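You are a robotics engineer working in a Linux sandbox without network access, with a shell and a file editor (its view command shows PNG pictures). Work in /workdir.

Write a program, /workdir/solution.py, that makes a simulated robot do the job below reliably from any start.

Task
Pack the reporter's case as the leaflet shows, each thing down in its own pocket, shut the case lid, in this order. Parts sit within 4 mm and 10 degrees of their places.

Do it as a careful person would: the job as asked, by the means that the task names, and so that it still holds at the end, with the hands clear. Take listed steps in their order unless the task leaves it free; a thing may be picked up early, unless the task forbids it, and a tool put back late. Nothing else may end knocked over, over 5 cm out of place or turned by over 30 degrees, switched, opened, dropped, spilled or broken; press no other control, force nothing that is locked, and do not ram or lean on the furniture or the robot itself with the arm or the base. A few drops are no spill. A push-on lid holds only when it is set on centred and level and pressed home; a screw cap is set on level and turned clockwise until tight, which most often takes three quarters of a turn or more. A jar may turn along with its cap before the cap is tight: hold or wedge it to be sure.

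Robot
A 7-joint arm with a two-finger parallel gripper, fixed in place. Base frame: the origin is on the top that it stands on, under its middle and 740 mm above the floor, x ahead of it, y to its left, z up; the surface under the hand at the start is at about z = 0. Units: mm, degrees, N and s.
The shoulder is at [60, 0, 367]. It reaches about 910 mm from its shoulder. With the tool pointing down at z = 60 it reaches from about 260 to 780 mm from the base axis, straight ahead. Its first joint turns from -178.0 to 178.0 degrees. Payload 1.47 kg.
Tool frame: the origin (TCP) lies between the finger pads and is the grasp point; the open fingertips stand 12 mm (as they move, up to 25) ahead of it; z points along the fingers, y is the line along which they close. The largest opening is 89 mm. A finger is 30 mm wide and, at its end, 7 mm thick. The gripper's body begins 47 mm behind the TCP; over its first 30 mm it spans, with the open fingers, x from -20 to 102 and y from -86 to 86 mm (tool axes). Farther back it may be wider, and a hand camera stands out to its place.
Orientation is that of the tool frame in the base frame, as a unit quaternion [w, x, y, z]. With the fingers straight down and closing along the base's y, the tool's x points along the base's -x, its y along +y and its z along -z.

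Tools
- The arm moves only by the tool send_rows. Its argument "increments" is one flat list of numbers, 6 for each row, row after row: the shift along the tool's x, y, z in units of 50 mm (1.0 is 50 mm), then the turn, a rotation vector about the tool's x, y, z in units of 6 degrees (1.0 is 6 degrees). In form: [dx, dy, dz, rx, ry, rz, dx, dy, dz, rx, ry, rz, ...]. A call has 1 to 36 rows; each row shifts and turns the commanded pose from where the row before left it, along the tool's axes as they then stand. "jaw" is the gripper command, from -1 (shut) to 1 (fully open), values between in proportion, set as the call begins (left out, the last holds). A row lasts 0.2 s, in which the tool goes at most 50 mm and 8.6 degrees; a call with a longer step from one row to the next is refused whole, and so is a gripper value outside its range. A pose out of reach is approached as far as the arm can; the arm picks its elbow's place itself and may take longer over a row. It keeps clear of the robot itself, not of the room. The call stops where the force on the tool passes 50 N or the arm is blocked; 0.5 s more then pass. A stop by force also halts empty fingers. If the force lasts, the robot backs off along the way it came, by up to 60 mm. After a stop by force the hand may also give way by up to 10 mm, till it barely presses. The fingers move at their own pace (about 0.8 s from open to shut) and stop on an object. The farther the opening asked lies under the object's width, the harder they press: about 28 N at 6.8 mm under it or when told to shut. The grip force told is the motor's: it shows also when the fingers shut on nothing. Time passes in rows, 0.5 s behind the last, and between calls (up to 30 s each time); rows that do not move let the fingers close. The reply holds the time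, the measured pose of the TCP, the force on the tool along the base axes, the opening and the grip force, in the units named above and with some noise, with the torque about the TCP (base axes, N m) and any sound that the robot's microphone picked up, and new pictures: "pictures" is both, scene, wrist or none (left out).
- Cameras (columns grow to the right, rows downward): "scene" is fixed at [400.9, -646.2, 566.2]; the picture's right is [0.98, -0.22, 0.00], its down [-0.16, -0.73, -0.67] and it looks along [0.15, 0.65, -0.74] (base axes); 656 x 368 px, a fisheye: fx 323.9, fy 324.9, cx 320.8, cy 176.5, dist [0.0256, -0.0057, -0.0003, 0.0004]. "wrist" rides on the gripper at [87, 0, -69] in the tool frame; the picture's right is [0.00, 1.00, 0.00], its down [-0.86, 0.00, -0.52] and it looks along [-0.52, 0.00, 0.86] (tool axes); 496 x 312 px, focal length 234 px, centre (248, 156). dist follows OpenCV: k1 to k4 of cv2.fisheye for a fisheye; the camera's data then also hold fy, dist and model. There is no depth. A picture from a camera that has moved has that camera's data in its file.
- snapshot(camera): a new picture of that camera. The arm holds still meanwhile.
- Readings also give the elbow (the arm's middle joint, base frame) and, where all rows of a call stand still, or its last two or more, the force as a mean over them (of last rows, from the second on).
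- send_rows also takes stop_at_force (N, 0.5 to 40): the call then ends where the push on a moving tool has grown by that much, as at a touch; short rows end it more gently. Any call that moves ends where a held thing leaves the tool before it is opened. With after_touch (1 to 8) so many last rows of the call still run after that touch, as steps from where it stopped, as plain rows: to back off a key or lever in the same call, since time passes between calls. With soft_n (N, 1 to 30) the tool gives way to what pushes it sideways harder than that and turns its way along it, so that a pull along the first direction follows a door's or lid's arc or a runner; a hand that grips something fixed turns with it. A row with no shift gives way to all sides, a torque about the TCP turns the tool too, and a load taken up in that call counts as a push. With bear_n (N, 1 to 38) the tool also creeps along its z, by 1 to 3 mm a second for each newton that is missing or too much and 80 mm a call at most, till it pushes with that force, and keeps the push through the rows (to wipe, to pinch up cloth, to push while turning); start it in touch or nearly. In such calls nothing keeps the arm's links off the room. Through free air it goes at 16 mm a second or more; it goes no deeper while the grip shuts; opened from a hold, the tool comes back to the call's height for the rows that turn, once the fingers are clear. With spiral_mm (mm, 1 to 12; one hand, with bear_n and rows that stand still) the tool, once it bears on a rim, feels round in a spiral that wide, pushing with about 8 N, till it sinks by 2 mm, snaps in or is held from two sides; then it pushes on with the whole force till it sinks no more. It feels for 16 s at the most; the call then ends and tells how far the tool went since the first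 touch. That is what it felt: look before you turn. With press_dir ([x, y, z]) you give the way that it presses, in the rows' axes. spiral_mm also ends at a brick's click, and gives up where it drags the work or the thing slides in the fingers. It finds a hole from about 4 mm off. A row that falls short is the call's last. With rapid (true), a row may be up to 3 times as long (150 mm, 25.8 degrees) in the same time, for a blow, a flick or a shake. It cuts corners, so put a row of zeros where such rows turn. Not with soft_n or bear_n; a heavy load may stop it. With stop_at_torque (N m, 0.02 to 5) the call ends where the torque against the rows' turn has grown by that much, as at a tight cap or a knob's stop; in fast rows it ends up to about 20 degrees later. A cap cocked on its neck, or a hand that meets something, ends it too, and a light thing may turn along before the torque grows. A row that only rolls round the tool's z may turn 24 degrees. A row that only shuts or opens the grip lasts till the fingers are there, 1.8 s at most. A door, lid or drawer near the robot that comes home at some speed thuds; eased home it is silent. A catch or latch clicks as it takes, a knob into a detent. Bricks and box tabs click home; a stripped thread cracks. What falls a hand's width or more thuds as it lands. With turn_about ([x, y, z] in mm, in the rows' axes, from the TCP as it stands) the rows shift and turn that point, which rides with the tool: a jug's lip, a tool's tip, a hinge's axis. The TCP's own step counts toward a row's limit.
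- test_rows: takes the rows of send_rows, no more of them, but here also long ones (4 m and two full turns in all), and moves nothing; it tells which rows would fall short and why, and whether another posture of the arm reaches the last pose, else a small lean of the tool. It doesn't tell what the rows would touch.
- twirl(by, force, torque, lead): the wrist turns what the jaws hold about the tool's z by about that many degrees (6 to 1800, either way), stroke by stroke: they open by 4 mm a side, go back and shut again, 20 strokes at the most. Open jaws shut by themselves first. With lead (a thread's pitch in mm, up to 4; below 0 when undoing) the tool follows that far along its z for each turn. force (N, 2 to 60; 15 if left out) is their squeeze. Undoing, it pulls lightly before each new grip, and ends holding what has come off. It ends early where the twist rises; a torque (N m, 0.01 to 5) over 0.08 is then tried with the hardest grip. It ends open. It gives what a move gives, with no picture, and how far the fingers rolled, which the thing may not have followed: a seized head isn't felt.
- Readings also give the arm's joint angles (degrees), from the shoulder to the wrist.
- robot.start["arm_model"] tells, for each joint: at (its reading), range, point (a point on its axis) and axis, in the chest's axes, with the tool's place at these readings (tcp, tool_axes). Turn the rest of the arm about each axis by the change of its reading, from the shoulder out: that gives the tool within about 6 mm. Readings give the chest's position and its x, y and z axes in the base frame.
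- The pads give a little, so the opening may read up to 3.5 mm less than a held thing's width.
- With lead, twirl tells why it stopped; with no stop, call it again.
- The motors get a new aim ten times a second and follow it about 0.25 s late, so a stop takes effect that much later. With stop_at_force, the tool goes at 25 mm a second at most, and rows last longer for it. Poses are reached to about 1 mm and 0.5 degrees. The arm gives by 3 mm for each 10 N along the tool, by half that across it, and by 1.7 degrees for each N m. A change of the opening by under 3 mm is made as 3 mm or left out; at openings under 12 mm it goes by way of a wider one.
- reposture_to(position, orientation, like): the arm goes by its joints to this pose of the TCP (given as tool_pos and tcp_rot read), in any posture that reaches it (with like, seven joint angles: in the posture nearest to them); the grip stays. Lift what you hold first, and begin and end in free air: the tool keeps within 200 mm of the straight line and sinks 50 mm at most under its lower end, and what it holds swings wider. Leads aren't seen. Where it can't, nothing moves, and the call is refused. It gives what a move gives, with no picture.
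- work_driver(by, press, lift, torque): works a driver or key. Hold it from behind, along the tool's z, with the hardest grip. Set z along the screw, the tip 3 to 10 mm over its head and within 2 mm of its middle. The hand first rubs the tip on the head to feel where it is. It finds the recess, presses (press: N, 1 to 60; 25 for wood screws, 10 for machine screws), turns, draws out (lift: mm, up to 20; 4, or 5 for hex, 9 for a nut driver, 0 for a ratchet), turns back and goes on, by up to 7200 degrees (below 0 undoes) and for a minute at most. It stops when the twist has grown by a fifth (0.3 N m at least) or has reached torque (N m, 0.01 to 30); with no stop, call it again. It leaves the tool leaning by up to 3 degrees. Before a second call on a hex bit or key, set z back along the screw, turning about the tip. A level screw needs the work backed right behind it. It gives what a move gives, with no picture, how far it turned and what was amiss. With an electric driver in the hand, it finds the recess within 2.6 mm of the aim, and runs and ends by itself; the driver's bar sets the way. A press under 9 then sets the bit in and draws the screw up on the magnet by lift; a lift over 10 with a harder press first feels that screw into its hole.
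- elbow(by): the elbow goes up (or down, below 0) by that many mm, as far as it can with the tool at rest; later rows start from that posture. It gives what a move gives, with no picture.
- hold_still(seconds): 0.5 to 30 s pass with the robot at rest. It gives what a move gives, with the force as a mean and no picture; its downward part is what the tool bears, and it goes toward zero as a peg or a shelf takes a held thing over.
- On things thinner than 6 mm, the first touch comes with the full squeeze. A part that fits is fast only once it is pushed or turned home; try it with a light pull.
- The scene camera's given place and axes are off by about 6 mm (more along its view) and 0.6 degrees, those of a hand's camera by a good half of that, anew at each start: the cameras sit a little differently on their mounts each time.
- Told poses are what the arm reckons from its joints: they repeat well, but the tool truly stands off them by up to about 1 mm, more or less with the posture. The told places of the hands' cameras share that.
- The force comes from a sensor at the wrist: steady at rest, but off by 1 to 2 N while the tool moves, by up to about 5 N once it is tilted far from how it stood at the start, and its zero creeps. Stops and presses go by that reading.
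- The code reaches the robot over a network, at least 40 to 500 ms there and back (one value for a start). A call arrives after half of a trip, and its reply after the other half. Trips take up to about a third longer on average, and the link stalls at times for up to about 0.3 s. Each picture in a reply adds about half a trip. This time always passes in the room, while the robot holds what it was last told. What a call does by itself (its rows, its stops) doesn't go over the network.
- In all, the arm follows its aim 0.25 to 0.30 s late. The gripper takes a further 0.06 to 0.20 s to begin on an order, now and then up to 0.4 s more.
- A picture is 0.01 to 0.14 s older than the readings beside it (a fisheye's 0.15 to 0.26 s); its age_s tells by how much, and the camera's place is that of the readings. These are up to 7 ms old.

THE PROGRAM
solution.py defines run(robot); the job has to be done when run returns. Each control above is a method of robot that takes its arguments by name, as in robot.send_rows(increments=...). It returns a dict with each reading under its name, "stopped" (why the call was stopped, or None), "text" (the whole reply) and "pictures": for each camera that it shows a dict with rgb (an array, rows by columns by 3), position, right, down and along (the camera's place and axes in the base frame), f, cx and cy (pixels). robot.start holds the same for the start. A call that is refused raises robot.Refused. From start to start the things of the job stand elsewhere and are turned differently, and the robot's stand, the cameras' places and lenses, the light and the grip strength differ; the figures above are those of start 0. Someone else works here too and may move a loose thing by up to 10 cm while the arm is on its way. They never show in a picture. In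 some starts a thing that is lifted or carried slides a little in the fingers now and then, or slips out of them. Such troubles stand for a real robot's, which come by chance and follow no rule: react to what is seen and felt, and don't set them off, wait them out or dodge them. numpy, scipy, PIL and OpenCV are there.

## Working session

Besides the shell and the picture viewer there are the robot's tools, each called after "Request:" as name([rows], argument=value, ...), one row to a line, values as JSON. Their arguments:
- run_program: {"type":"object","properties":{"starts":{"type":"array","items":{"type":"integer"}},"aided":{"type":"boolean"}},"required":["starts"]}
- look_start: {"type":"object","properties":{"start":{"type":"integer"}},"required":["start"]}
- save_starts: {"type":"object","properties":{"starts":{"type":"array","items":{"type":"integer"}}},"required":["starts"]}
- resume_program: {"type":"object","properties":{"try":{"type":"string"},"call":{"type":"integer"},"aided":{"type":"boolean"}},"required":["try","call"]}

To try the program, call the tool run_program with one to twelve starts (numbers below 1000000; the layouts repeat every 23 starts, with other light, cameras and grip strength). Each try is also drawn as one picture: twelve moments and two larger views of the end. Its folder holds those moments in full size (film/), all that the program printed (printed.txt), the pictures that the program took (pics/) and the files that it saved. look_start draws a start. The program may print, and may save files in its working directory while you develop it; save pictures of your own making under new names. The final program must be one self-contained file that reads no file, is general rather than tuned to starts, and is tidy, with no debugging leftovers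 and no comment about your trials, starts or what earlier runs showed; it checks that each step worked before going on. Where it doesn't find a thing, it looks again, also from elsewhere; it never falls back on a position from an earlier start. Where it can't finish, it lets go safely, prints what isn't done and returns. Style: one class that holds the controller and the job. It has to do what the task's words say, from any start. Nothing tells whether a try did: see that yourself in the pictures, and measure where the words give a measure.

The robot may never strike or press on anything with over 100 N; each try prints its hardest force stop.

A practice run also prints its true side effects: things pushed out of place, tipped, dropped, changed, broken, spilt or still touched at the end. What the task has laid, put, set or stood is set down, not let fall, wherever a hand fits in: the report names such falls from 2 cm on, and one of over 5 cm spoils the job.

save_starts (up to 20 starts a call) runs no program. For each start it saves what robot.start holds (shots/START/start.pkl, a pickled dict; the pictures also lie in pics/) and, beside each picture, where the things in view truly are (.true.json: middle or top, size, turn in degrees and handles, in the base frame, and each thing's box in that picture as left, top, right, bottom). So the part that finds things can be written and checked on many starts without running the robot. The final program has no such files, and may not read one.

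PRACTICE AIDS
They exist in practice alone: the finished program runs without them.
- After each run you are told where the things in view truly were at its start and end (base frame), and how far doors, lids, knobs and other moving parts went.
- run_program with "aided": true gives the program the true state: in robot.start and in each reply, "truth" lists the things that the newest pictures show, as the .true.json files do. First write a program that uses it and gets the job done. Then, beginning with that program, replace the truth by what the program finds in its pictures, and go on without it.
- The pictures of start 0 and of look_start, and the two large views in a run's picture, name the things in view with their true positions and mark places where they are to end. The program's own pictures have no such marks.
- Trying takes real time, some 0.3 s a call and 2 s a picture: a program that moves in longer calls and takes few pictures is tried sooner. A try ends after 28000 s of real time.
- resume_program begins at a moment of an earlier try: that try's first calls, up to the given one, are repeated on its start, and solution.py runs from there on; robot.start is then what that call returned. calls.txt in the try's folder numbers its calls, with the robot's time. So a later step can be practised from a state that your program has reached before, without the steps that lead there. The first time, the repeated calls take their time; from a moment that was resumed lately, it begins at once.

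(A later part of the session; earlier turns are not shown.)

```bash
cd /workdir && cat src/00_head.py src/10_geom.py src/20_arm.py src/30_move.py
```

```text
"""Packs the reporter's case as its leaflet shows and shuts the lid.

Lengths are in mm, angles in degrees, poses are 4 x 4 matrices. The case frame lies on the table
under the case, with x from the hinge to the handle and y along the hinge.
"""
from functools import lru_cache
from itertools import islice, product
from types import SimpleNamespace as Record

import cv2
import numpy as np
from numpy.linalg import inv, norm
from scipy import ndimage
from scipy.spatial.transform import Rotation

UP = np.array([0.0, 0.0, 1.0])

# The arm: upper arm and forearm as (offset, length), then the wrist, the hand and its camera.
UPPER_ARM, FOREARM = (52.5, 293.0), (-77.5, 342.5)
WRIST_OFFSET, HAND_LENGTH = 76.0, 247.0
FULL_OPENING = 89.0

# The case and the board that it stands on.
BOARD_TOP, RACK_FLOOR, CRADLE_FLOOR, RACK_TOP, FOAM_TOP = 10.0, 14.0, 15.7, 28.0, 48.0
BOARD_SIZE = (314.0, 800.0)
CASE_MIDDLE, CASE_SIZE = (5.0, 0.0, 29.25), (190.0, 310.0, 38.5)
HINGE, LID_OPEN = (-94.0, 0.0, 50.0), 105.0
LID_PARTS = [((99, 0, 18), (190, 310, 36)), ((202, 0, 17), (16, 70, 14))]
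RACKS = [((-120, -280, 19), (34, 170, 18)), ((-120, 280, 19), (36, 150, 18)),
         ((-45, 280, 19), (50, 150, 18))]
CRADLE = [((-56, -226, 19), (37, 12, 18)), ((-56, -344, 19), (37, 12, 18))]
NOTCH = [(0, 0, (300, 500, 68)), (-46, 0, (40, 400, 96)), (96, 0, (140, 400, 96)),
         (0, -68, (80, 100, 96)), (0, 118, (80, 200, 96))]

# Where the parts lie, beside the case, as (x from, x to, y from, y to), and how high they are carried.
SIDES = [(-215, 190, -450, -160), (-160, 190, 160, 480)]
INSIDE, EVERYWHERE = (-80, 90, -140, 145), (-280, 200, -560, 560)
CARRY_HEIGHT = 88.0

# How far the hand stands back before it takes a part, and how much wider it opens to let go.
APPROACH, RELEASE = 48.0, 4.0

# The opening asked for a soft part, which the full grip would squash.
SOFT_GRIP = {"muff": 29.0}

# Where a part that has met its pocket's rim is tried next, round the place that the camera gives.
TAPS = [(0, 0)] * 3 + [(1.5, 0), (-1.5, 0), (0.7, 1.3), (-0.7, -1.3), (-0.7, 1.3), (0.7, -1.3)]

# The parts, in their own frames: z is the axis of a round part and points up in a packed box.
SHAPES = {
    "battery": ("box", (100, 24, 30)), "microphone": ("round", (21, 21, 180)),
    "recorder": ("box", (108, 50, 30)), "cell": ("round", (14, 14, 49)),
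    "adaptor": ("round", (19, 19, 52)), "white wallet": ("box", (32, 12, 42)),
    "blue wallet": ("box", (32, 12, 42)), "red wallet": ("box", (32, 12, 42)),
    "cube": ("box", (38, 38, 34)), "muff": ("round", (40, 40, 46)),
    "pod": ("round", (40, 40, 26)), "tape": ("round", (42, 42, 25)),
}

# How the parts look: the profiles (z, radius) of those that taper, and the bevels of the boxes.
PROFILES = {
    "microphone": [(-90, 10), (30, 10), (31, 10.5), (90, 10.5)],
    "muff": [(-23, 16.5), (-18, 20), (13, 20), (23, 16)],
    "pod": [(-13, 17.5), (-11, 19.7), (10.5, 20), (13, 18)],
}
BEVELS = {"recorder": 2.0, "battery": 1.5, "cube": 0.6}

# Printed edges, each with 1 where it is lighter inside or above, -1 where darker and 0 where either:
# panels (x from, x to, half width) and discs (x, radius) on the top, and bands (z) round the side.
PANELS = {"recorder": [(-51, -22, 20, 1), (-11.2, 28.2, 17.3, 1)]}
DISCS = {"recorder": [(39.3, 7, 0)], "cube": [(0, 11, -1)], "tape": [(0, 11, -1)], "adaptor": [(0, 7.7, -1)]}
BANDS = {"adaptor": [(3.7, -1), (15, 1)], "cell": [(10.7, 0)], "microphone": [(30, 1)]}


def ring(radius, z, count=8):
    return [(radius * np.cos(a), radius * np.sin(a), z) for a in np.arange(count) * 2 * np.pi / count]


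def flank(radius, *heights):
    return [(radius * np.cos(a), radius * np.sin(a), z) for z in heights for a in (-0.7, 0, 0.7)]


# The tones seen at points of a part, and contrasts as (face, dark points, light points).
# A round part is taken with its x towards the camera.
PLAIN = {"battery": "teal", "white wallet": "white", "blue wallet": "blue", "red wallet": "red",
         "muff": "yellow", "pod": "purple"}
TONES = {
    **{kind: [(tone, np.array(list(product((-0.27, 0.27), repeat=3))) * SHAPES[kind][1])]
       for kind, tone in PLAIN.items()},
    "recorder": [("red", [(39, 0, 15)])],
    "microphone": [("grey", [(0, 0, z) for z in range(-75, 80, 25)])],
    "cell": [("green", flank(6, -18, -10, -2, 8)), ("grey", [(0, 0, 22)])],
    "adaptor": [("grey", [(0, 0, -15), (0, 0, 5), (0, 0, 22)])],
    "cube": [("white", ring(15, 17))],
    "tape": [("grey", ring(17, 12.5)), ("core", ring(7, 12.5))],
}
CONTRASTS = {
    "recorder": [((0, 0, 1), [(x, y, 15) for x in (-16.5, -16.5, 33) for y in (-13, 13)],
                  [(x, y, 15) for x in (-30, -5, 22) for y in (-13, 13)])],
    "microphone": [((1, 0, 0), flank(10, -70, -30, 0, 22), flank(10, 35, 50, 70, 85))],
    "adaptor": [((0, 0, 1), ring(5.8, 26), ring(8.5, 26)), ((0, 0, 1), ring(13, 26), ring(8.5, 26)),
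                ((1, 0, 0), flank(9.5, 7, 9, 12), flank(9.5, -15, -1, 20))],
    "cube": [((0, 0, 1), ring(6, 17), ring(15, 17))],
    "tape": [((0, 0, 1), ring(6, 12.5), ring(17, 12.5))],
}

# Contrasts too fine to search by, which tell a part's ends apart: a battery's dots, a wallet's seam.
SEAM = [(face, [(x, y, z) for z in (11, 11)], [(x, y, z) for z in (8, 14)])
        for x, y, face in [(16 * s, y, (s, 0, 0)) for s in (-1, 1) for y in (-2, 0, 2)]
        + [(x, 6 * s, (0, s, 0)) for s in (-1, 1) for x in range(-12, 13, 4)]]
FINE_MARKS = {
    **{kind: SEAM for kind in SHAPES if "wallet" in kind},
    "battery": [((0, 0, 1), [(x, 6, 15) for x in range(20, 39, 2)], [(x, 0, 15) for x in range(20, 39, 2)])],
}

# What a search for a part looks for first: a tone, or else many edges, at this point of it.
CUES = {**{kind: (tone, (0, 0, 0)) for kind, tone in PLAIN.items()},
        "recorder": ("red", (39, 0, 15)), "microphone": (None, (0, 0, 60)), "cell": ("green", (0, 0, -6)),
        "adaptor": (None, (0, 0, 20)), "cube": ("white", (13, 13, 17)), "tape": (None, (0, 0, 10))}
HUES = {"red": (2, 14), "yellow": (54, 26), "green": (128, 40), "teal": (186, 22), "blue": (217, 22),
        "purple": (275, 30), "core": (28, 25)}

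# The match that a part has to reach where racks or other parts can look somewhat like it.
CLEAR_MATCH = {"white wallet": 0.68, "cube": 0.62, "red wallet": 0.55, "adaptor": 0.47, "recorder": 0.47,
               "tape": 0.47, "microphone": 0.42}

# The leaflet's steps: for each pocket its part, its middle (x, y) and the height of its floor.
LEAFLET = [
    [("battery", -3, -86, 34), ("microphone", -55, -52, 34), ("recorder", 59, -86, 34)],
    [("cell", x, -3, 18) for x in (-15, 15, 45, 75)] + [("adaptor", x, 35, 18) for x in (-11, 29, 69)],
    [("white wallet", 73, 73, 24), ("blue wallet", 32, 73, 24), ("red wallet", -9, 73, 24)],
    [("cube", 65, 124, 32), ("muff", 3, 124, 24), ("pod", -57, 124, 37), ("tape", -57, 68, 37)],
]


class CasePacker:
    """The controller and the job."""

    def __init__(self, robot):
        self.robot = robot
        model = robot.start["arm_model"]
        self.shoulder = np.add(robot.start["chest position"], model["point"][0])
        self.joint_range = np.array(model["range"], float)
        self.note(robot.start)
        self.aim = self.tool.copy()
        self.mount = np.eye(4)
        self.lens = inv(self.tool) @ self.camera_pose(robot.start["pictures"]["wrist"])
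        self.first_view = self.make_view(robot.start["pictures"]["wrist"])
        self.case = self.board = None
        self.lid_angle = LID_OPEN
        self.things, self.held = [], None
        self.case_views, self.barred = [], []
        self.steps = [[Record(kind=kind, x=x, y=y, floor=floor, thing=None)
                       for kind, x, y, floor in step] for step in LEAFLET]
        self.pockets = [pocket for step in self.steps for pocket in step]

    def say(self, *a): print('[%s]' % (len(getattr(self.robot, 'log', 'x')) - 1), *[np.round(x, 2).tolist() if isinstance(x, (float, np.ndarray, np.floating)) else x for x in a])  # DEV
    dbg = {}  # DEV
    def rec(self, tag, kind, pose, view): self.dbg.setdefault('rec', []).append((tag, kind, pose.copy(), len(self.robot.log) - 1, self.case.copy(), [(t.kind, t.pose.copy(), bool(t.pocket)) for t in self.things if t is not self.held]))  # DEV
    # ------------------------------------------------------------------ geometry

    @staticmethod
    def shift(x, y, z):
        pose = np.eye(4)
        pose[:3, 3] = x, y, z
        return pose

    @staticmethod
    def turn(x=0.0, y=0.0, z=0.0):
        """The pose that turns by this rotation vector."""
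        pose = np.eye(4)
        pose[:3, :3] = cv2.Rodrigues(np.radians([x, y, z]))[0]
        return pose

    @staticmethod
    def carry(pose, points):
        """Points taken from a frame (or a stack of frames) into its parent frame."""
        points = np.asarray(points, float)
        origin = pose[..., :3, 3] if points.ndim == 1 else pose[..., None, :3, 3]
        return points @ np.swapaxes(pose[..., :3, :3], -1, -2) + origin

    @staticmethod
    def angle(a, b):
        return np.degrees(np.arccos(np.clip(np.dot(a, b) / norm(a) / norm(b), -1, 1)))

    @staticmethod
    def turn_between(a, b):
        """The rotation vector from pose a to pose b, in the axes of a."""
        return Rotation.from_matrix(a[:3, :3].T @ b[:3, :3]).as_rotvec(degrees=True)

    def nudged(self, pose, change):
        """The pose shifted along, and turned on the spot about, the base axes."""
        moved = self.turn(*change[3:]) @ pose
        moved[:3, 3] = pose[:3, 3] + change[:3]
        return moved

    def solid(self, pose, size, shape="box"):
        return Record(pose=pose, inward=inv(pose), half=np.array(size, float) / 2, round=shape == "round")

    def body(self, kind, pose):
        shape, size = SHAPES[kind]
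        return self.solid(pose, size, shape)

    def distance(self, solid, points):
        """How far each point lies outside a solid (below 0: inside)."""
        local = np.abs(self.carry(solid.inward, points))
        z = local[..., 2] - solid.half[2]
        if solid.round:
            x = np.hypot(local[..., 0], local[..., 1]) - solid.half[0]
            y = np.minimum(x, 0)
        else:
            x, y = local[..., 0] - solid.half[0], local[..., 1] - solid.half[1]
        outside = np.sqrt(np.maximum(x, 0) ** 2 + np.maximum(y, 0) ** 2 + np.maximum(z, 0) ** 2)
        return outside + np.minimum(np.maximum(np.maximum(x, y), z), 0)

    def hidden(self, eye, points, solids, margin=1.0):
        """Which points have a solid between them and the eye."""
        covered = np.zeros(len(points), bool)
        for solid in solids:
            start = self.carry(solid.inward, eye)
            way = self.carry(solid.inward, points) - start + 1e-9
            half = solid.half + margin
            ends = np.array([(-half - start) / way, (half - start) / way])
            enter, leave = ends.min(0).max(1), ends.max(0).min(1)
            if solid.round:
                square = (way[:, :2] ** 2).sum(1)
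                nearest = -way[:, :2] @ start[:2] / square
                chord = np.sqrt(np.maximum(nearest ** 2 - (start[:2] @ start[:2] - half[0] ** 2) / square, 0))
                enter, leave = np.maximum(enter, nearest - chord), np.minimum(leave, nearest + chord)
            covered |= (enter < leave) & (leave > 0) & (enter < 1 - (2 + 3 * margin) / norm(way, axis=1))
        return covered

    def lid_pose(self, angle):
        return self.case @ self.shift(*HINGE) @ self.turn(y=-angle)

    def lid_solids(self):
        return [self.solid(self.lid_pose(self.lid_angle) @ self.shift(*at), size) for at, size in LID_PARTS]

    def racks(self):
        return [self.solid(self.board @ self.shift(*at), size) for at, size in RACKS]

    def case_solid(self):
        return self.solid(self.case @ self.shift(*CASE_MIDDLE), CASE_SIZE)

    def foam(self, pocket=None):
        """The case as fingertips meet it: beside the microphone's pocket it has a notch for them."""
        if pocket is None or pocket.kind != "microphone":
            return [self.case_solid()]
        return [self.solid(self.case @ self.shift(pocket.x + x, pocket.y + y, 0), size) for x, y, size in NOTCH]

    def fixtures(self):
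        """The lid, the leaflet, the shirt on the table, the robot's stand and mast, and the racks."""
        leaflet = self.board @ self.shift(-269, -339, 0) @ self.turn(z=-10) @ self.turn(y=-30)
        solids = [self.solid(leaflet @ self.shift(-10, 0, 150), (30, 430, 310)),
                  self.solid(self.board @ self.shift(-205, 600, 30), (210, 240, 60)),
                  self.solid(self.board @ self.shift(-205, 610, 70), (170, 170, 140), "round"),
                  self.solid(self.shift(-3, 45, 51), (286, 346, 102)),
                  self.solid(self.shift(-102, 174, 450), (60, 60, 700), "round"),
                  self.solid(self.shift(*self.shoulder[:2], 250), (140, 140, 320), "round")]
        solids += [self.solid(self.board @ self.shift(*at), size) for at, size in CRADLE]
        return solids + self.racks() + self.lid_solids()

    def ground(self):
        return [self.solid(self.shift(0, 0, -500), (4000, 4000, 1000)),
                self.solid(self.board, BOARD_SIZE + (2 * BOARD_TOP,))]

    def obstacles(self, but=None):
        others = [thing for thing in self.things if thing is not but and thing is not self.held]
        return self.fixtures() + [self.body(thing.kind, thing.pose) for thing in others]

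    def scenery(self, but=None):
        return self.obstacles(but) + self.foam()

    # ------------------------------------------------------------------ the arm's shape and reach

    def links(self, joints):
        """The tool's pose and the places of the elbow and the wrist at these joint angles."""
        elbow = (self.shift(*self.shoulder) @ self.turn(z=joints[0]) @ self.turn(y=joints[1])
                 @ self.turn(z=joints[2]) @ self.shift(UPPER_ARM[0], 0, UPPER_ARM[1]))
        wrist = elbow @ self.turn(y=joints[3]) @ self.shift(FOREARM[0], 0, FOREARM[1])
        tool = (wrist @ self.turn(z=joints[4]) @ self.turn(y=joints[5])
                @ self.shift(-WRIST_OFFSET, 0, HAND_LENGTH) @ self.turn(z=joints[6] + 180))
        return tool, elbow[:3, 3], wrist[:3, 3]

    def postures(self, tools):
        """For a stack of tool poses: the joint angles with the elbow up, and whether they are usable."""
        axis = tools[:, :3, 2]
        flange = tools[:, :3, 3] - HAND_LENGTH * axis - self.shoulder
        upper, fore = norm(UPPER_ARM), norm(FOREARM)
        outward = np.cross(axis, np.cross(UP, flange))
        outward /= norm(outward, axis=1, keepdims=True) + 1e-9
        sideways = np.cross(axis, outward)

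        def fold(swing):
            offset = np.cos(swing)[:, None] * outward + np.sin(swing)[:, None] * sideways
            wrist = flange - WRIST_OFFSET * offset
            span = norm(wrist, axis=1)
            bend = np.arccos(np.clip((span ** 2 - upper ** 2 - fore ** 2) / (2 * upper * fore), -1, 1))
            first = np.arctan2(wrist[:, 1], wrist[:, 0])
            lean = np.arccos(wrist[:, 2] / span) - np.arctan2(fore * np.sin(bend), upper + fore * np.cos(bend))
            slope = lean + bend - np.arctan2(*FOREARM)
            radial = np.c_[np.cos(first), np.sin(first), 0 * first]
            along = np.sin(slope)[:, None] * radial + np.cos(slope)[:, None] * UP
            elbow = upper * (np.sin(lean)[:, None] * radial + np.cos(lean)[:, None] * UP)
            pivot = np.cross(offset, axis)
            return Record(offset=offset, wrist=wrist, span=span, first=first, lean=lean, slope=slope,
                          along=along, across=np.cross(UP, radial), elbow=elbow, pivot=pivot,
                          skew=(along * pivot).sum(1))

        def about(line, a, b):
            return np.arctan2((np.cross(a, b) * line).sum(1), (a * b).sum(1))

        swing = np.zeros(len(tools))
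        for _ in range(8):
            skew = fold(swing).skew
            swing -= np.clip(skew * 1e-3 / (fold(swing + 1e-3).skew - skew + 1e-12), -0.4, 0.4)
        arm = fold(swing)
        second = arm.lean - np.arctan2(*UPPER_ARM)
        joints = np.degrees(np.c_[arm.first, second, 0 * second, arm.slope - second,
                                  about(arm.along, arm.across, arm.pivot), about(arm.pivot, arm.along, axis),
                                  about(axis, arm.offset, tools[:, :3, 0])])
        usable = ((np.abs(arm.skew) < 1e-3) & (arm.span < upper + fore - 6) & (np.abs(joints[:, 4]) < 100)
                  & (joints[:, 1] > -40) & (joints > self.joint_range[:, 0] + 6).all(1)
                  & (joints < self.joint_range[:, 1] - 6).all(1))
        return Record(joints=joints, usable=usable, span=arm.span,
                      elbow=arm.elbow + self.shoulder, wrist=arm.wrist + self.shoulder)

    @staticmethod
    def tip(opening):
        """How far the fingertips stand ahead of the TCP: they swing on links 55 mm long."""
        return np.sqrt(55.0 ** 2 - (opening / 2 - 9) ** 2) - 29.9

    def finger_balls(self, opening):
        """Balls (x, y, z, radius) that outline the fingers and their links in the tool frame."""
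        y, z = opening / 2, self.tip(opening)
        balls = [(x, y + out, z - back, 1) for x in (-14, -7, 0, 7, 14) for out, back in ((1, 1), (6, 1))]
        balls += [(x, y + 3.5, z - back, 3.5) for x in (-11.5, 11.5) for back in (8, 16, 24, 32)]
        balls += [(x, y + 12, z - back, 2) for x in (-7, 0, 7) for back in (9.5, 18, 27)]
        balls += [(x, y + out, z - back, 8) for x in (-9, 9) for out, back in ((10, 38), (18, 50), (27, 61))]
        balls += [(0, y + 29, z - 76, 12), (0, (y + 64) / 2, (z - 167) / 2, 14)]
        balls = np.array(balls, float)
        return np.vstack([balls, balls * (1, -1, 1, 1)])

    def hand_balls(self, opening):
        balls = [(0, y, -67, 20) for y in (-32, -11, 11, 32)] + [(0, y, -95, 32) for y in (-22, 0, 22)]
        balls += [(0, y, -125, 39) for y in (-10, 10)] + [(0, 0, z, 50) for z in (-165, -205, -245, -270)]
        balls += [(x, y, -56, 8) for x in (-13, 24) for y in (-39, -13, 13, 39)] + [(0, y, -170, 13) for y in (-46, 46)]
        balls += [(-50, y, z, 8) for y in (-10, 10) for z in (-96, -108, -120)]
        balls += [(92, 0, -76, 22), (72, 0, -95, 12), (55, 0, -115, 12)]
        return np.vstack([self.finger_balls(opening), balls])

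    def part_balls(self, kind, pose):
        """Points on the edges of a part, as balls without radius."""
        shape, size = SHAPES[kind]
        half = np.array(size) / 2
        levels = np.linspace(-1, 1, 2 + size[2] // 15)
        if shape == "round":
            points = [(np.cos(a), np.sin(a), z) for a in np.arange(8) * np.pi / 4 for z in levels]
        else:
            points = list(product(np.linspace(-1, 1, 2 + size[0] // 15), (-1, 0, 1), (-1, 1)))
        return np.c_[self.carry(pose, points * half), np.zeros(len(points))]

    def room(self, centres, radii, solids, enough=30.0):
        """For each of several sets of balls, its least distance from the solids, up to enough."""
        least = np.full(len(centres), enough)
        low, high = (centres - radii[:, None]).min(1), (centres + radii[:, None]).max(1)
        for solid in solids:
            middle, extent = solid.pose[:3, 3], np.abs(solid.pose[:3, :3]) @ solid.half
            gap = np.maximum(low - middle - extent, middle - extent - high).max(1)
            near = (gap < least) & (least > -10)
            if near.any():
                least[near] = np.minimum(least[near], (self.distance(solid, centres[near]) - radii).min(1))
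        return least

    def hand_room(self, tools, balls, solids, enough=30.0):
        return self.room(self.carry(tools, balls[:, :3]), balls[:, 3], solids, enough)

    def arm_room(self, elbows, wrists, solids):
        share = np.linspace(0, 1, 7)[None, :, None]
        return self.room(wrists[:, None] * (1 - share) + elbows[:, None] * share, np.full(7, 62.0), solids)

    # ------------------------------------------------------------------ moving

    def note(self, reply):
        """Keeps the readings of a reply."""
        w, x, y, z = reply["tcp_rot"]
        self.tool = self.shift(*reply["tool_pos"])
        self.tool[:3, :3] = Rotation.from_quat([x, y, z, w]).as_matrix()
        self.joints = np.array(reply["joint angles"], float)
        self.opening = reply["grip_width"]
        self.force = np.array(reply["contact_force"], float)  # DEV
        return reply

    def follow(self, poses, **options):
        """Sends one row for each pose. The rows count from the last commanded pose, self.aim."""
        reply = None
        for first in range(0, len(poses), 36):
            rows = []
            for pose in poses[first:first + 36]:
                rows += list((inv(self.aim) @ pose)[:3, 3] / 50) + list(self.turn_between(self.aim, pose) / 6)
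                self.aim = pose
            reply = self.note(self.robot.send_rows(increments=[float(value) for value in rows], **options))
            if reply["stopped"] or norm(self.aim[:3, 3] - self.tool[:3, 3]) > 15:
                self.aim = self.tool.copy()
                break
        return reply

    def line(self, start, goal, step):
        """Poses along the straight way from start to goal, one for each row."""
        way, turn = goal[:3, 3] - start[:3, 3], self.turn_between(start, goal)
        count = int(np.ceil(max(norm(way) / step, norm(turn) / 6, 1)))
        shares = np.arange(1, count + 1) / count
        return [self.shift(*way * share) @ start @ self.turn(*turn * share) for share in shares]

    def glide(self, goal, step=20.0, **options):
        return self.follow(self.line(self.aim, goal, step), **options)

    def pause(self, rows=1, **options):
        return self.follow([self.aim] * rows, **options)

    def set_jaws(self, opening):
        return self.pause(jaw=float(np.clip(2 * opening / FULL_OPENING - 1, -1, 1)))

    def touch(self, goal, force=5.0, step=5.0):
        """Goes gently towards the goal. Returns how far short of it a touch has stopped the tool."""
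        way = goal[:3, 3] - self.aim[:3, 3]
        way /= norm(way) + 1e-9
        if not self.glide(goal, step, stop_at_force=force)["stopped"]:
            return 0.0
        short = way @ (goal[:3, 3] - self.tool[:3, 3])
        self.aim = self.shift(*-short * way) @ goal
        return short

    def rise(self):
        """Lifts the hand straight up till it, or what it holds, is above all parts."""
        lift = CARRY_HEIGHT - self.carry(self.tool, self.load_balls()[:, :3])[:, 2].min()
        if lift > 3:
            eased = self.shift(0, 0, min(12, lift)) @ self.aim
            self.follow(self.line(self.aim, eased, 6) + self.line(eased, self.shift(0, 0, lift) @ self.aim, 20))

    def load_balls(self):
        """The hand with what it holds."""
        balls = self.hand_balls(self.opening)
        return np.vstack([balls, self.part_balls(self.held.kind, self.held.grip)]) if self.held else balls

    def swing_room(self, start, end, balls, solids):
        """How close the arm comes to things while its joints go evenly from start to end."""
        reach = norm(self.links(start)[0][:3, 3] - self.links(end)[0][:3, 3])
        count = 3 + int(max(reach / 12, np.abs(end - start).max() / 6))
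        tools, elbows, wrists = map(np.array, zip(*map(self.links, np.linspace(start, end, count))))
        return np.minimum(self.hand_room(tools, balls, solids), self.arm_room(elbows, wrists, solids))

    def route(self, goal):
        """Stations (pose, joints) of the shortest way to the goal that keeps clear of everything."""
        balls, solids = self.load_balls(), self.scenery() + self.ground()

        def raised(pose, height, ahead):
            back = max(0.0, ahead - self.carry(inv(self.case), pose[:3, 3])[0])
            return self.shift(*(UP * max(0.0, height - pose[2, 3]) + back * self.case[:3, 0])) @ pose

        ways = [[goal]]
        for height, ahead in product((130, 180, 250, 330), (-999, 40)):
            leave, arrive = raised(self.tool, height, ahead), raised(goal, height, ahead)
            ways += [[leave, goal], [arrive, goal], [leave, arrive, goal]]
        best, best_room = None, -np.inf
        for way in ways:
            arm = self.postures(np.array(way))
            if not arm.usable.all():
                continue
            joints = [self.joints, *arm.joints]
            room = np.concatenate([self.swing_room(a, b, balls, solids) for a, b in zip(joints, joints[1:])])
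            order = np.arange(len(room))
            wanted = np.minimum(20, np.minimum(room[0] - 2 + 2 * order, room[-1] - 2 + 2 * order[::-1]))
            if (room - wanted).min() > best_room:
                best, best_room = list(zip(way, arm.joints)), (room - wanted).min()
            if best_room >= 0:
                break
        return best if best_room > -12 else None

    def travel(self, goal):
        """Goes through free air to a pose, with the elbow up. Tells whether it got there."""
        stations = self.route(goal)
        return stations is not None and all(self.swing(pose, joints) for pose, joints in stations)

    def swing(self, pose, joints):
        """Goes to a pose by the joints or, where that is refused, along the same way by rows."""
        x, y, z, w = Rotation.from_matrix(pose[:3, :3]).as_quat().tolist()
        try:
            reply = self.note(self.robot.reposture_to(position=pose[:3, 3].tolist(), orientation=[w, x, y, z],
                                                      like=joints.tolist()))
        except self.robot.Refused:
            self.say('REFUSED', self.joints, joints, __import__('sys').exc_info()[1])  # DEV
            way = [self.aim] + [self.links(some)[0] for some in np.linspace(self.joints, joints, 8)[1:-1]] + [pose]
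            reply = self.follow([step for a, b in zip(way, way[1:]) for step in self.line(a, b, 20)], stop_at_force=10)
        arrived = not reply["stopped"] and norm(self.tool[:3, 3] - pose[:3, 3]) < 5
        self.aim = pose.copy() if arrived else self.tool.copy()
        return arrived
```

```bash
cd /workdir && cat src/40_see.py src/50_case.py
```

```text
    # ------------------------------------------------------------------ pictures

    def camera_pose(self, picture):
        pose = self.shift(*picture["position"])
        axes = np.array([picture["right"], picture["down"], picture["along"]], float).T
        pose[:3, :3] = Rotation.from_matrix(axes).as_matrix()
        return pose

    def make_view(self, picture):
        """A hand-camera picture, scaled so that its usual grey is 1 in each colour, with its camera."""
        image = cv2.GaussianBlur(picture["rgb"].astype(np.float32), (0, 0), 0.7) + 4
        pixels = image[::4, ::4].reshape(-1, 3)
        tint = pixels / pixels.mean(1, keepdims=True)
        spread = np.ptp(tint, axis=1)
        grey = spread <= max(0.35, np.percentile(spread, 20))
        image /= np.median(tint[grey], axis=0) * np.median(pixels[grey])
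        grain = np.median(np.abs(np.diff(image[::4], axis=1)))
        return Record(image=image, told=self.tool @ self.lens, tool=self.tool.copy(), opening=self.opening,
                      focal=picture["f"], centre=np.array([picture["cx"] - 0.5, picture["cy"] - 0.5]),
                      faint=0.02 + 2 * grain, edges=None, tones={})

    def look(self):
        return self.make_view(self.pause(pictures="wrist")["pictures"]["wrist"])

    def eye(self, view):
        return (view.told @ self.mount)[:3, 3]

    def project(self, view, points, mount=None):
        local = self.carry(inv(view.told @ (self.mount if mount is None else mount)), points)
        return local[..., :2] / np.maximum(local[..., 2:], 1) * view.focal + view.centre

    @staticmethod
    def sample(image, pixels, smooth=cv2.INTER_LINEAR):
        """The image's values at a list or a grid of pixel places."""
        places = np.asarray(pixels, np.float32)
        values = cv2.remap(image, places if places.ndim == 3 else places[None], None, smooth,
                           borderMode=cv2.BORDER_REPLICATE)
        return values if places.ndim == 3 else values[0]

    def finger_solids(self, view):
        y, z = view.opening / 2, self.tip(view.opening)
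        parts = [(y + 3.5, z - 20, (31, 7, 40)), (y + 9, z - 28, (18, 10, 40)), (y + 18, z - 66, (36, 44, 64))]
        return [self.solid(view.tool @ self.shift(0, side * out, ahead), size)
                for side in (-1, 1) for out, ahead, size in parts]

    def in_sight(self, view, points, solids):
        pixels = self.project(view, points)
        inside = ((pixels > 4) & (pixels < np.array(view.image.shape[1::-1]) - 5)).all(1)
        return inside & ~self.hidden(self.eye(view), points, solids + self.finger_solids(view))

    def clarity(self, view, points):
        """How much a view counts for points, from 1 for near ones to 0 for those too far off to make out."""
        return self.ramp(norm(points - self.eye(view), axis=-1), 500, 240)

    def viewpoints(self, area, height):
        """Free tool poses, with their joint angles, that look at an area of the board frame from this height."""
        middle, poses = self.carry(self.board, (np.mean(area[:2]), np.mean(area[2:]), 0)), []
        extent = self.board[:3, :2] * np.maximum((np.ptp(area[:2]) / 2, np.ptp(area[2:]) / 2), 0.45 * height)
        for place in product(np.linspace(-1, 1, 5), repeat=2):
            eye = middle + extent @ place + height * UP
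            targets = [middle + extent @ (0.4 * np.add(place, aside)) for aside in ((1, 0), (-1, 0), (0, 1), (0, -1))]
            for target, roll in product([middle] + targets, np.radians(np.arange(0, 360, 30))):
                along = (target - eye) / norm(target - eye)
                right = np.cross([np.cos(roll), np.sin(roll), 0], along)
                camera = self.shift(*eye)
                camera[:3, :3] = np.c_[right, np.cross(along, right), along * norm(right)] / norm(right)
                poses.append(camera @ inv(self.lens))
        poses = np.array(poses)
        arm = self.postures(poses)
        good = np.flatnonzero(arm.usable & (arm.joints[:, 5] > 15) & (arm.joints[:, 1] > -20) & (poses[:, 2, 2] < -0.6))
        solids = self.fixtures() + [self.solid(np.eye(4), (4000, 4000, 130))]
        good = good[np.minimum(self.hand_room(poses[good], self.load_balls(), solids),
                               self.arm_room(arm.elbow[good], arm.wrist[good], solids)) > 25]
        return poses[good], arm.joints[good]

    def survey(self, area, count, height):
        """Pictures of an area of the board frame, each from where it best adds to those before."""
        x, y = np.meshgrid(np.linspace(*area[:2], 8), np.linspace(*area[2:], 8))
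        points = self.carry(self.board, np.c_[x.ravel(), y.ravel(), np.full(x.size, 25.0)])
        poses, joints = self.viewpoints(area, height)
        cameras, first = poses @ self.lens, self.first_view
        local = self.carry(inv(cameras), points)
        across, down = np.moveaxis(local[..., :2] / np.maximum(local[..., 2:], 1) * first.focal / first.centre, -1, 0)
        seen = (np.abs(across) < 0.93) & (np.abs(down) < 0.9) & ((down < 0.15) | (np.abs(across) > 0.35 * down + 0.08))
        for eye in np.unique(cameras[:, :3, 3].round(), axis=0):
            seen[norm(cameras[:, :3, 3] - eye, axis=1) < 2] &= ~self.hidden(eye, points, self.lid_solids(), 10)
        rays = points - cameras[:, None, :3, 3]
        squares = (rays ** 2).sum(2)[..., None, None]
        gains = (np.eye(3) - rays[..., None] * rays[..., None, :] / squares) * (height ** 2 / squares) ** 2
        gains *= seen[..., None, None]
        known, views, shunned = 0.15 * np.eye(3), [], np.zeros(len(poses))
        for _ in range(2 * count if len(poses) else 0):
            doubt = np.log(np.trace(inv(known + gains), axis1=2, axis2=3).mean(1))
            best = np.argmin(doubt + shunned + np.abs(joints - self.joints).max(1) / 1500)
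            if self.travel(poses[best]):
                views.append(self.look())
                known = known + gains[best]
            shunned += np.abs(joints - joints[best])[:, :4].max(1) < 8
            if len(views) == count:
                break
        return views

    def find_edges(self, view, pixels, normals, reach, sense):
        """Along each normal: how far off the clearest near edge lies, and its strength.

        The sense is 1 for an edge from dark to light, -1 for the other way and 0 for any edge.
        """
        steps = np.arange(-reach - 1, reach + 1.1, 0.5)
        places, along = pixels[:, None] + normals[:, None] * steps[:, None], normals[:, None, ::-1] * (1, -1)
        profile = sum(self.sample(view.image, places + side * along, cv2.INTER_CUBIC) for side in (-1, 0, 1)) / 3
        change = profile[:, 2:] - profile[:, :-2]
        sense = np.reshape(sense, (-1, 1))
        slope = np.where(sense, sense * change.mean(2), np.sqrt((change ** 2).mean(2)))
        before, middle, after = slope[:, :-2], slope[:, 1:-1], slope[:, 2:]
        steps = steps[2:-2]
        peaks = (middle >= before) & (middle > after) & (middle > 0)
        merit = np.sqrt(np.clip(middle, 0, 0.25)) * peaks * np.exp(-0.7 * (steps / reach) ** 2)
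        best = np.arange(len(pixels)), merit.argmax(1)
        curve = np.minimum(before[best] + after[best] - 2 * middle[best], -1e-6)
        offsets = steps[best[1]] + np.clip(0.25 * (before[best] - after[best]) / curve, -0.25, 0.25)
        return offsets, middle[best] * peaks[best]

    @staticmethod
    def descend(misses, count, scale, stiffness):
        """One robust Gauss-Newton step for count parameters that start at zero."""
        now = misses(np.zeros(count))
        slopes = np.array([(misses(step) - now) / 0.01 for step in 0.01 * np.eye(count)]).T
        change = np.zeros(count)
        for _ in range(4):
            weighted = slopes.T / (1 + ((now + slopes @ change) / scale) ** 2)
            change = -np.linalg.solve(weighted @ slopes + stiffness * np.eye(count), weighted @ now)
        return change

    # ------------------------------------------------------------------ finding the case

    def rims(self):
        """Points on the rims of the empty pockets and their outward normals, in the case frame."""
        points, normals = [np.zeros((0, 3))], [np.zeros((0, 3))]
        for pocket in self.pockets:
            shape, size = SHAPES[pocket.kind]
            if pocket.thing:
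                continue
            if shape == "round" and max(size) < 60:
                rim, outward = np.array(ring(size[0] / 2 + 1, 0, 20)), ring(1, 0, 20)
            else:
                sides, count = ((size[1], max(size), 0), 12) if max(size) > 60 else (size, 6)
                outward = np.repeat([(1, 0, 0), (-1, 0, 0), (0, 1, 0), (0, -1, 0)], count, axis=0)
                along = outward[:, (1, 0, 2)] * np.tile(np.linspace(-1, 1, count) * (1 - 1 / count), 4)[:, None]
                rim = (outward + along) * (np.divide(sides, 2) + 1)
            points.append(rim + (pocket.x, pocket.y, FOAM_TOP))
            normals.append(outward)
        return np.vstack(points), np.vstack(normals)

    @staticmethod
    def orange(image):
        red, green, blue = np.moveaxis(image, -1, 0)
        return (red > 1.25 * green) & (green > 1.2 * blue) & (red > 0.6)

    def spot_case(self, view):
        """The case's rough pose: where the pattern of dark pockets in an orange rim matches best."""
        pitch = 3.0
        ahead = np.arange(-450, 450, pitch)
        ray = view.told[:3, 2]
        middle = self.eye(view) - 0.6 * ray * self.eye(view)[2] / ray[2]
        grid = np.stack(np.meshgrid(middle[0] + ahead, middle[1] + ahead, FOAM_TOP), -1)[:, :, 0]
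        pixels = self.project(view, grid)
        seen = ((pixels > 0) & (pixels < view.image.shape[1::-1])).all(2)
        plan = self.sample(view.image, pixels)
        light = np.log(plan.mean(2))
        dark = np.clip(ndimage.grey_closing(light, 11) - light, 0, 0.5) * seen
        orange = (self.orange(plan) & seen).astype(np.float32)
        cells = (np.arange(129) - 64) * pitch
        points = np.stack(np.meshgrid(cells, cells, 0.0), -1)[:, :, 0]
        inside = self.distance(self.solid(self.shift(*CASE_MIDDLE[:2], 0), CASE_SIZE[:2] + (999,)), points)
        holes = sum(self.distance(self.body(p.kind, self.shift(p.x, p.y, 0)), points) < 1
                    for p in self.pockets if p.kind in ("cell", "adaptor") or "wallet" in p.kind)
        patch = ndimage.binary_dilation(holes, iterations=3)
        holes = ((holes - holes[patch].mean()) * patch / holes.sum()).astype(np.float32)
        rim, foam = np.abs(inside + 2) < 3, inside < -10
        frame = (rim / rim.sum() - 2 * foam / foam.sum()).astype(np.float32)
        best = (-np.inf, None)
        for yaw in range(0, 360, 3):
            spin = cv2.getRotationMatrix2D((64, 64), -yaw, 1)
            match = sum(weight * cv2.filter2D(image, -1, cv2.warpAffine(pattern, spin, (129, 129)),
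                                              borderType=cv2.BORDER_CONSTANT)
                        for weight, image, pattern in ((5, dark, holes), (1, orange, frame)))
            at = np.unravel_index(match.argmax(), match.shape)
            if match[at] > best[0]:
                best = match[at], self.shift(*grid[at][:2], 0) @ self.turn(z=yaw)
        return best[1]

    def corrected(self, case, mount, change):
        """The case's pose changed by (x, y, heading), and then either its height or the camera's mount."""
        if len(change) > 4:
            mount = mount @ self.shift(*change[3:6]) @ self.turn(*change[6:])
        return self.nudged(case, (*change[:2], change[3] if len(change) == 4 else 0, 0, 0, change[2])), mount

    def fit_case(self, case, views, reaches, solids=(), unknowns=3):
        """Fits the case's pose, and with nine unknowns the camera's mount, to the rims in the views.

        Returns both, the share of the rim points in sight that lie on an edge, and their number.
        """
        points, normals = self.rims()
        mount, share, count = self.mount, 0.0, 0

        def misses(change):
            pose, turned = self.corrected(case, mount, change)
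            return np.concatenate([(self.project(view, self.carry(pose, rim), turned) * across).sum(1) - edge
                                   for view, rim, across, edge in found])

        for reach in reaches:
            found, total = [], 0
            for view in views:
                seen = self.in_sight(view, self.carry(case, points), list(solids))
                if not seen.any():
                    continue
                pixels = self.project(view, self.carry(case, points[seen]), mount)
                along = self.project(view, self.carry(case, (points + 0.1 * np.cross(UP, normals))[seen]), mount)
                across = (along - pixels)[:, ::-1] * (-1, 1) / norm(along - pixels, axis=1, keepdims=True)
                offsets, strength = self.find_edges(view, pixels, across, reach, 1)
                clear = strength > 0.025
                found.append((view, points[seen][clear], across[clear], ((pixels * across).sum(1) + offsets)[clear]))
                total += seen.sum()
            if total < 12:
                return case, mount, 0.0, 0
            change = self.descend(misses, unknowns, 0.2 * reach, 0.05)
            count = int((np.abs(misses(change)) < 0.8).sum())
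            share = count / total
            case, mount = self.corrected(case, mount, change)
        return case, mount, share, count

    def calibrate(self, views):
        """Finds the camera's true mount and the case's pose, which only together explain all views."""
        points, sightings = self.rims()[0], []
        for view in views:
            case, mount, share, _ = self.fit_case(self.spot_case(view), [view], (7, 6, 5, 4, 3, 2), unknowns=9)
            if share > 0.6:
                seen = points[self.in_sight(view, self.carry(case, points), [])]
                sightings.append((view, seen, self.project(view, self.carry(case, seen), mount)))
        if len(sightings) < 3:
            return False

        def misses(change):
            case, mount = self.corrected(self.case, self.mount, change)
            return np.concatenate([(self.project(view, self.carry(case, seen), mount) - pixels).ravel()
                                   for view, seen, pixels in sightings])

        for scale in (20, 2):
            self.case, self.mount = self.corrected(self.case, self.mount, self.descend(misses, 9, scale, 0.05))
        self.case, self.mount, share, _ = self.fit_case(self.case, views, (3, 2, 2), unknowns=9)
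        self.board, self.case_views = self.case, views
        self.say('case', self.case[:2, 3], self.turn_between(np.eye(4), self.case)[2], 'mount', self.mount[:3, 3], self.turn_between(np.eye(4), self.mount), share, len(sightings))  # DEV
        return share > 0.6

    def find_case(self):
        """Finds the case, looking round from high up if need be, and calibrates the camera on it."""
        self.set_jaws(0)
        view = self.first_view
        for bearing in (0, 45, -45, 90, -90, 135, -135):
            case, _, share, count = self.fit_case(self.spot_case(view), [view], (4, 3, 2, 2))
            if share > 0.4 and count > 100:
                self.case = self.board = case
                views = [view]
                for x, y, z, yaw in ((35, 70, 150, 75), (40, 0, 230, 0), (35, -70, 150, -75)):
                    if self.travel(case @ self.shift(x, y, z) @ self.turn(z=yaw) @ self.turn(x=180)):
                        views.append(self.look())
                if self.calibrate(views):
                    return True
                self.glide(self.shift(0, 0, 400 - self.aim[2, 3]) @ self.aim)
            pose = (self.shift(*self.shoulder[:2], 400) @ self.turn(z=bearing) @ self.shift(480, 0, 0)
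                    @ self.turn(x=180) @ self.turn(y=20))
            self.swing(pose, self.postures(pose[None]).joints[0])
            view = self.look()
        return False
```

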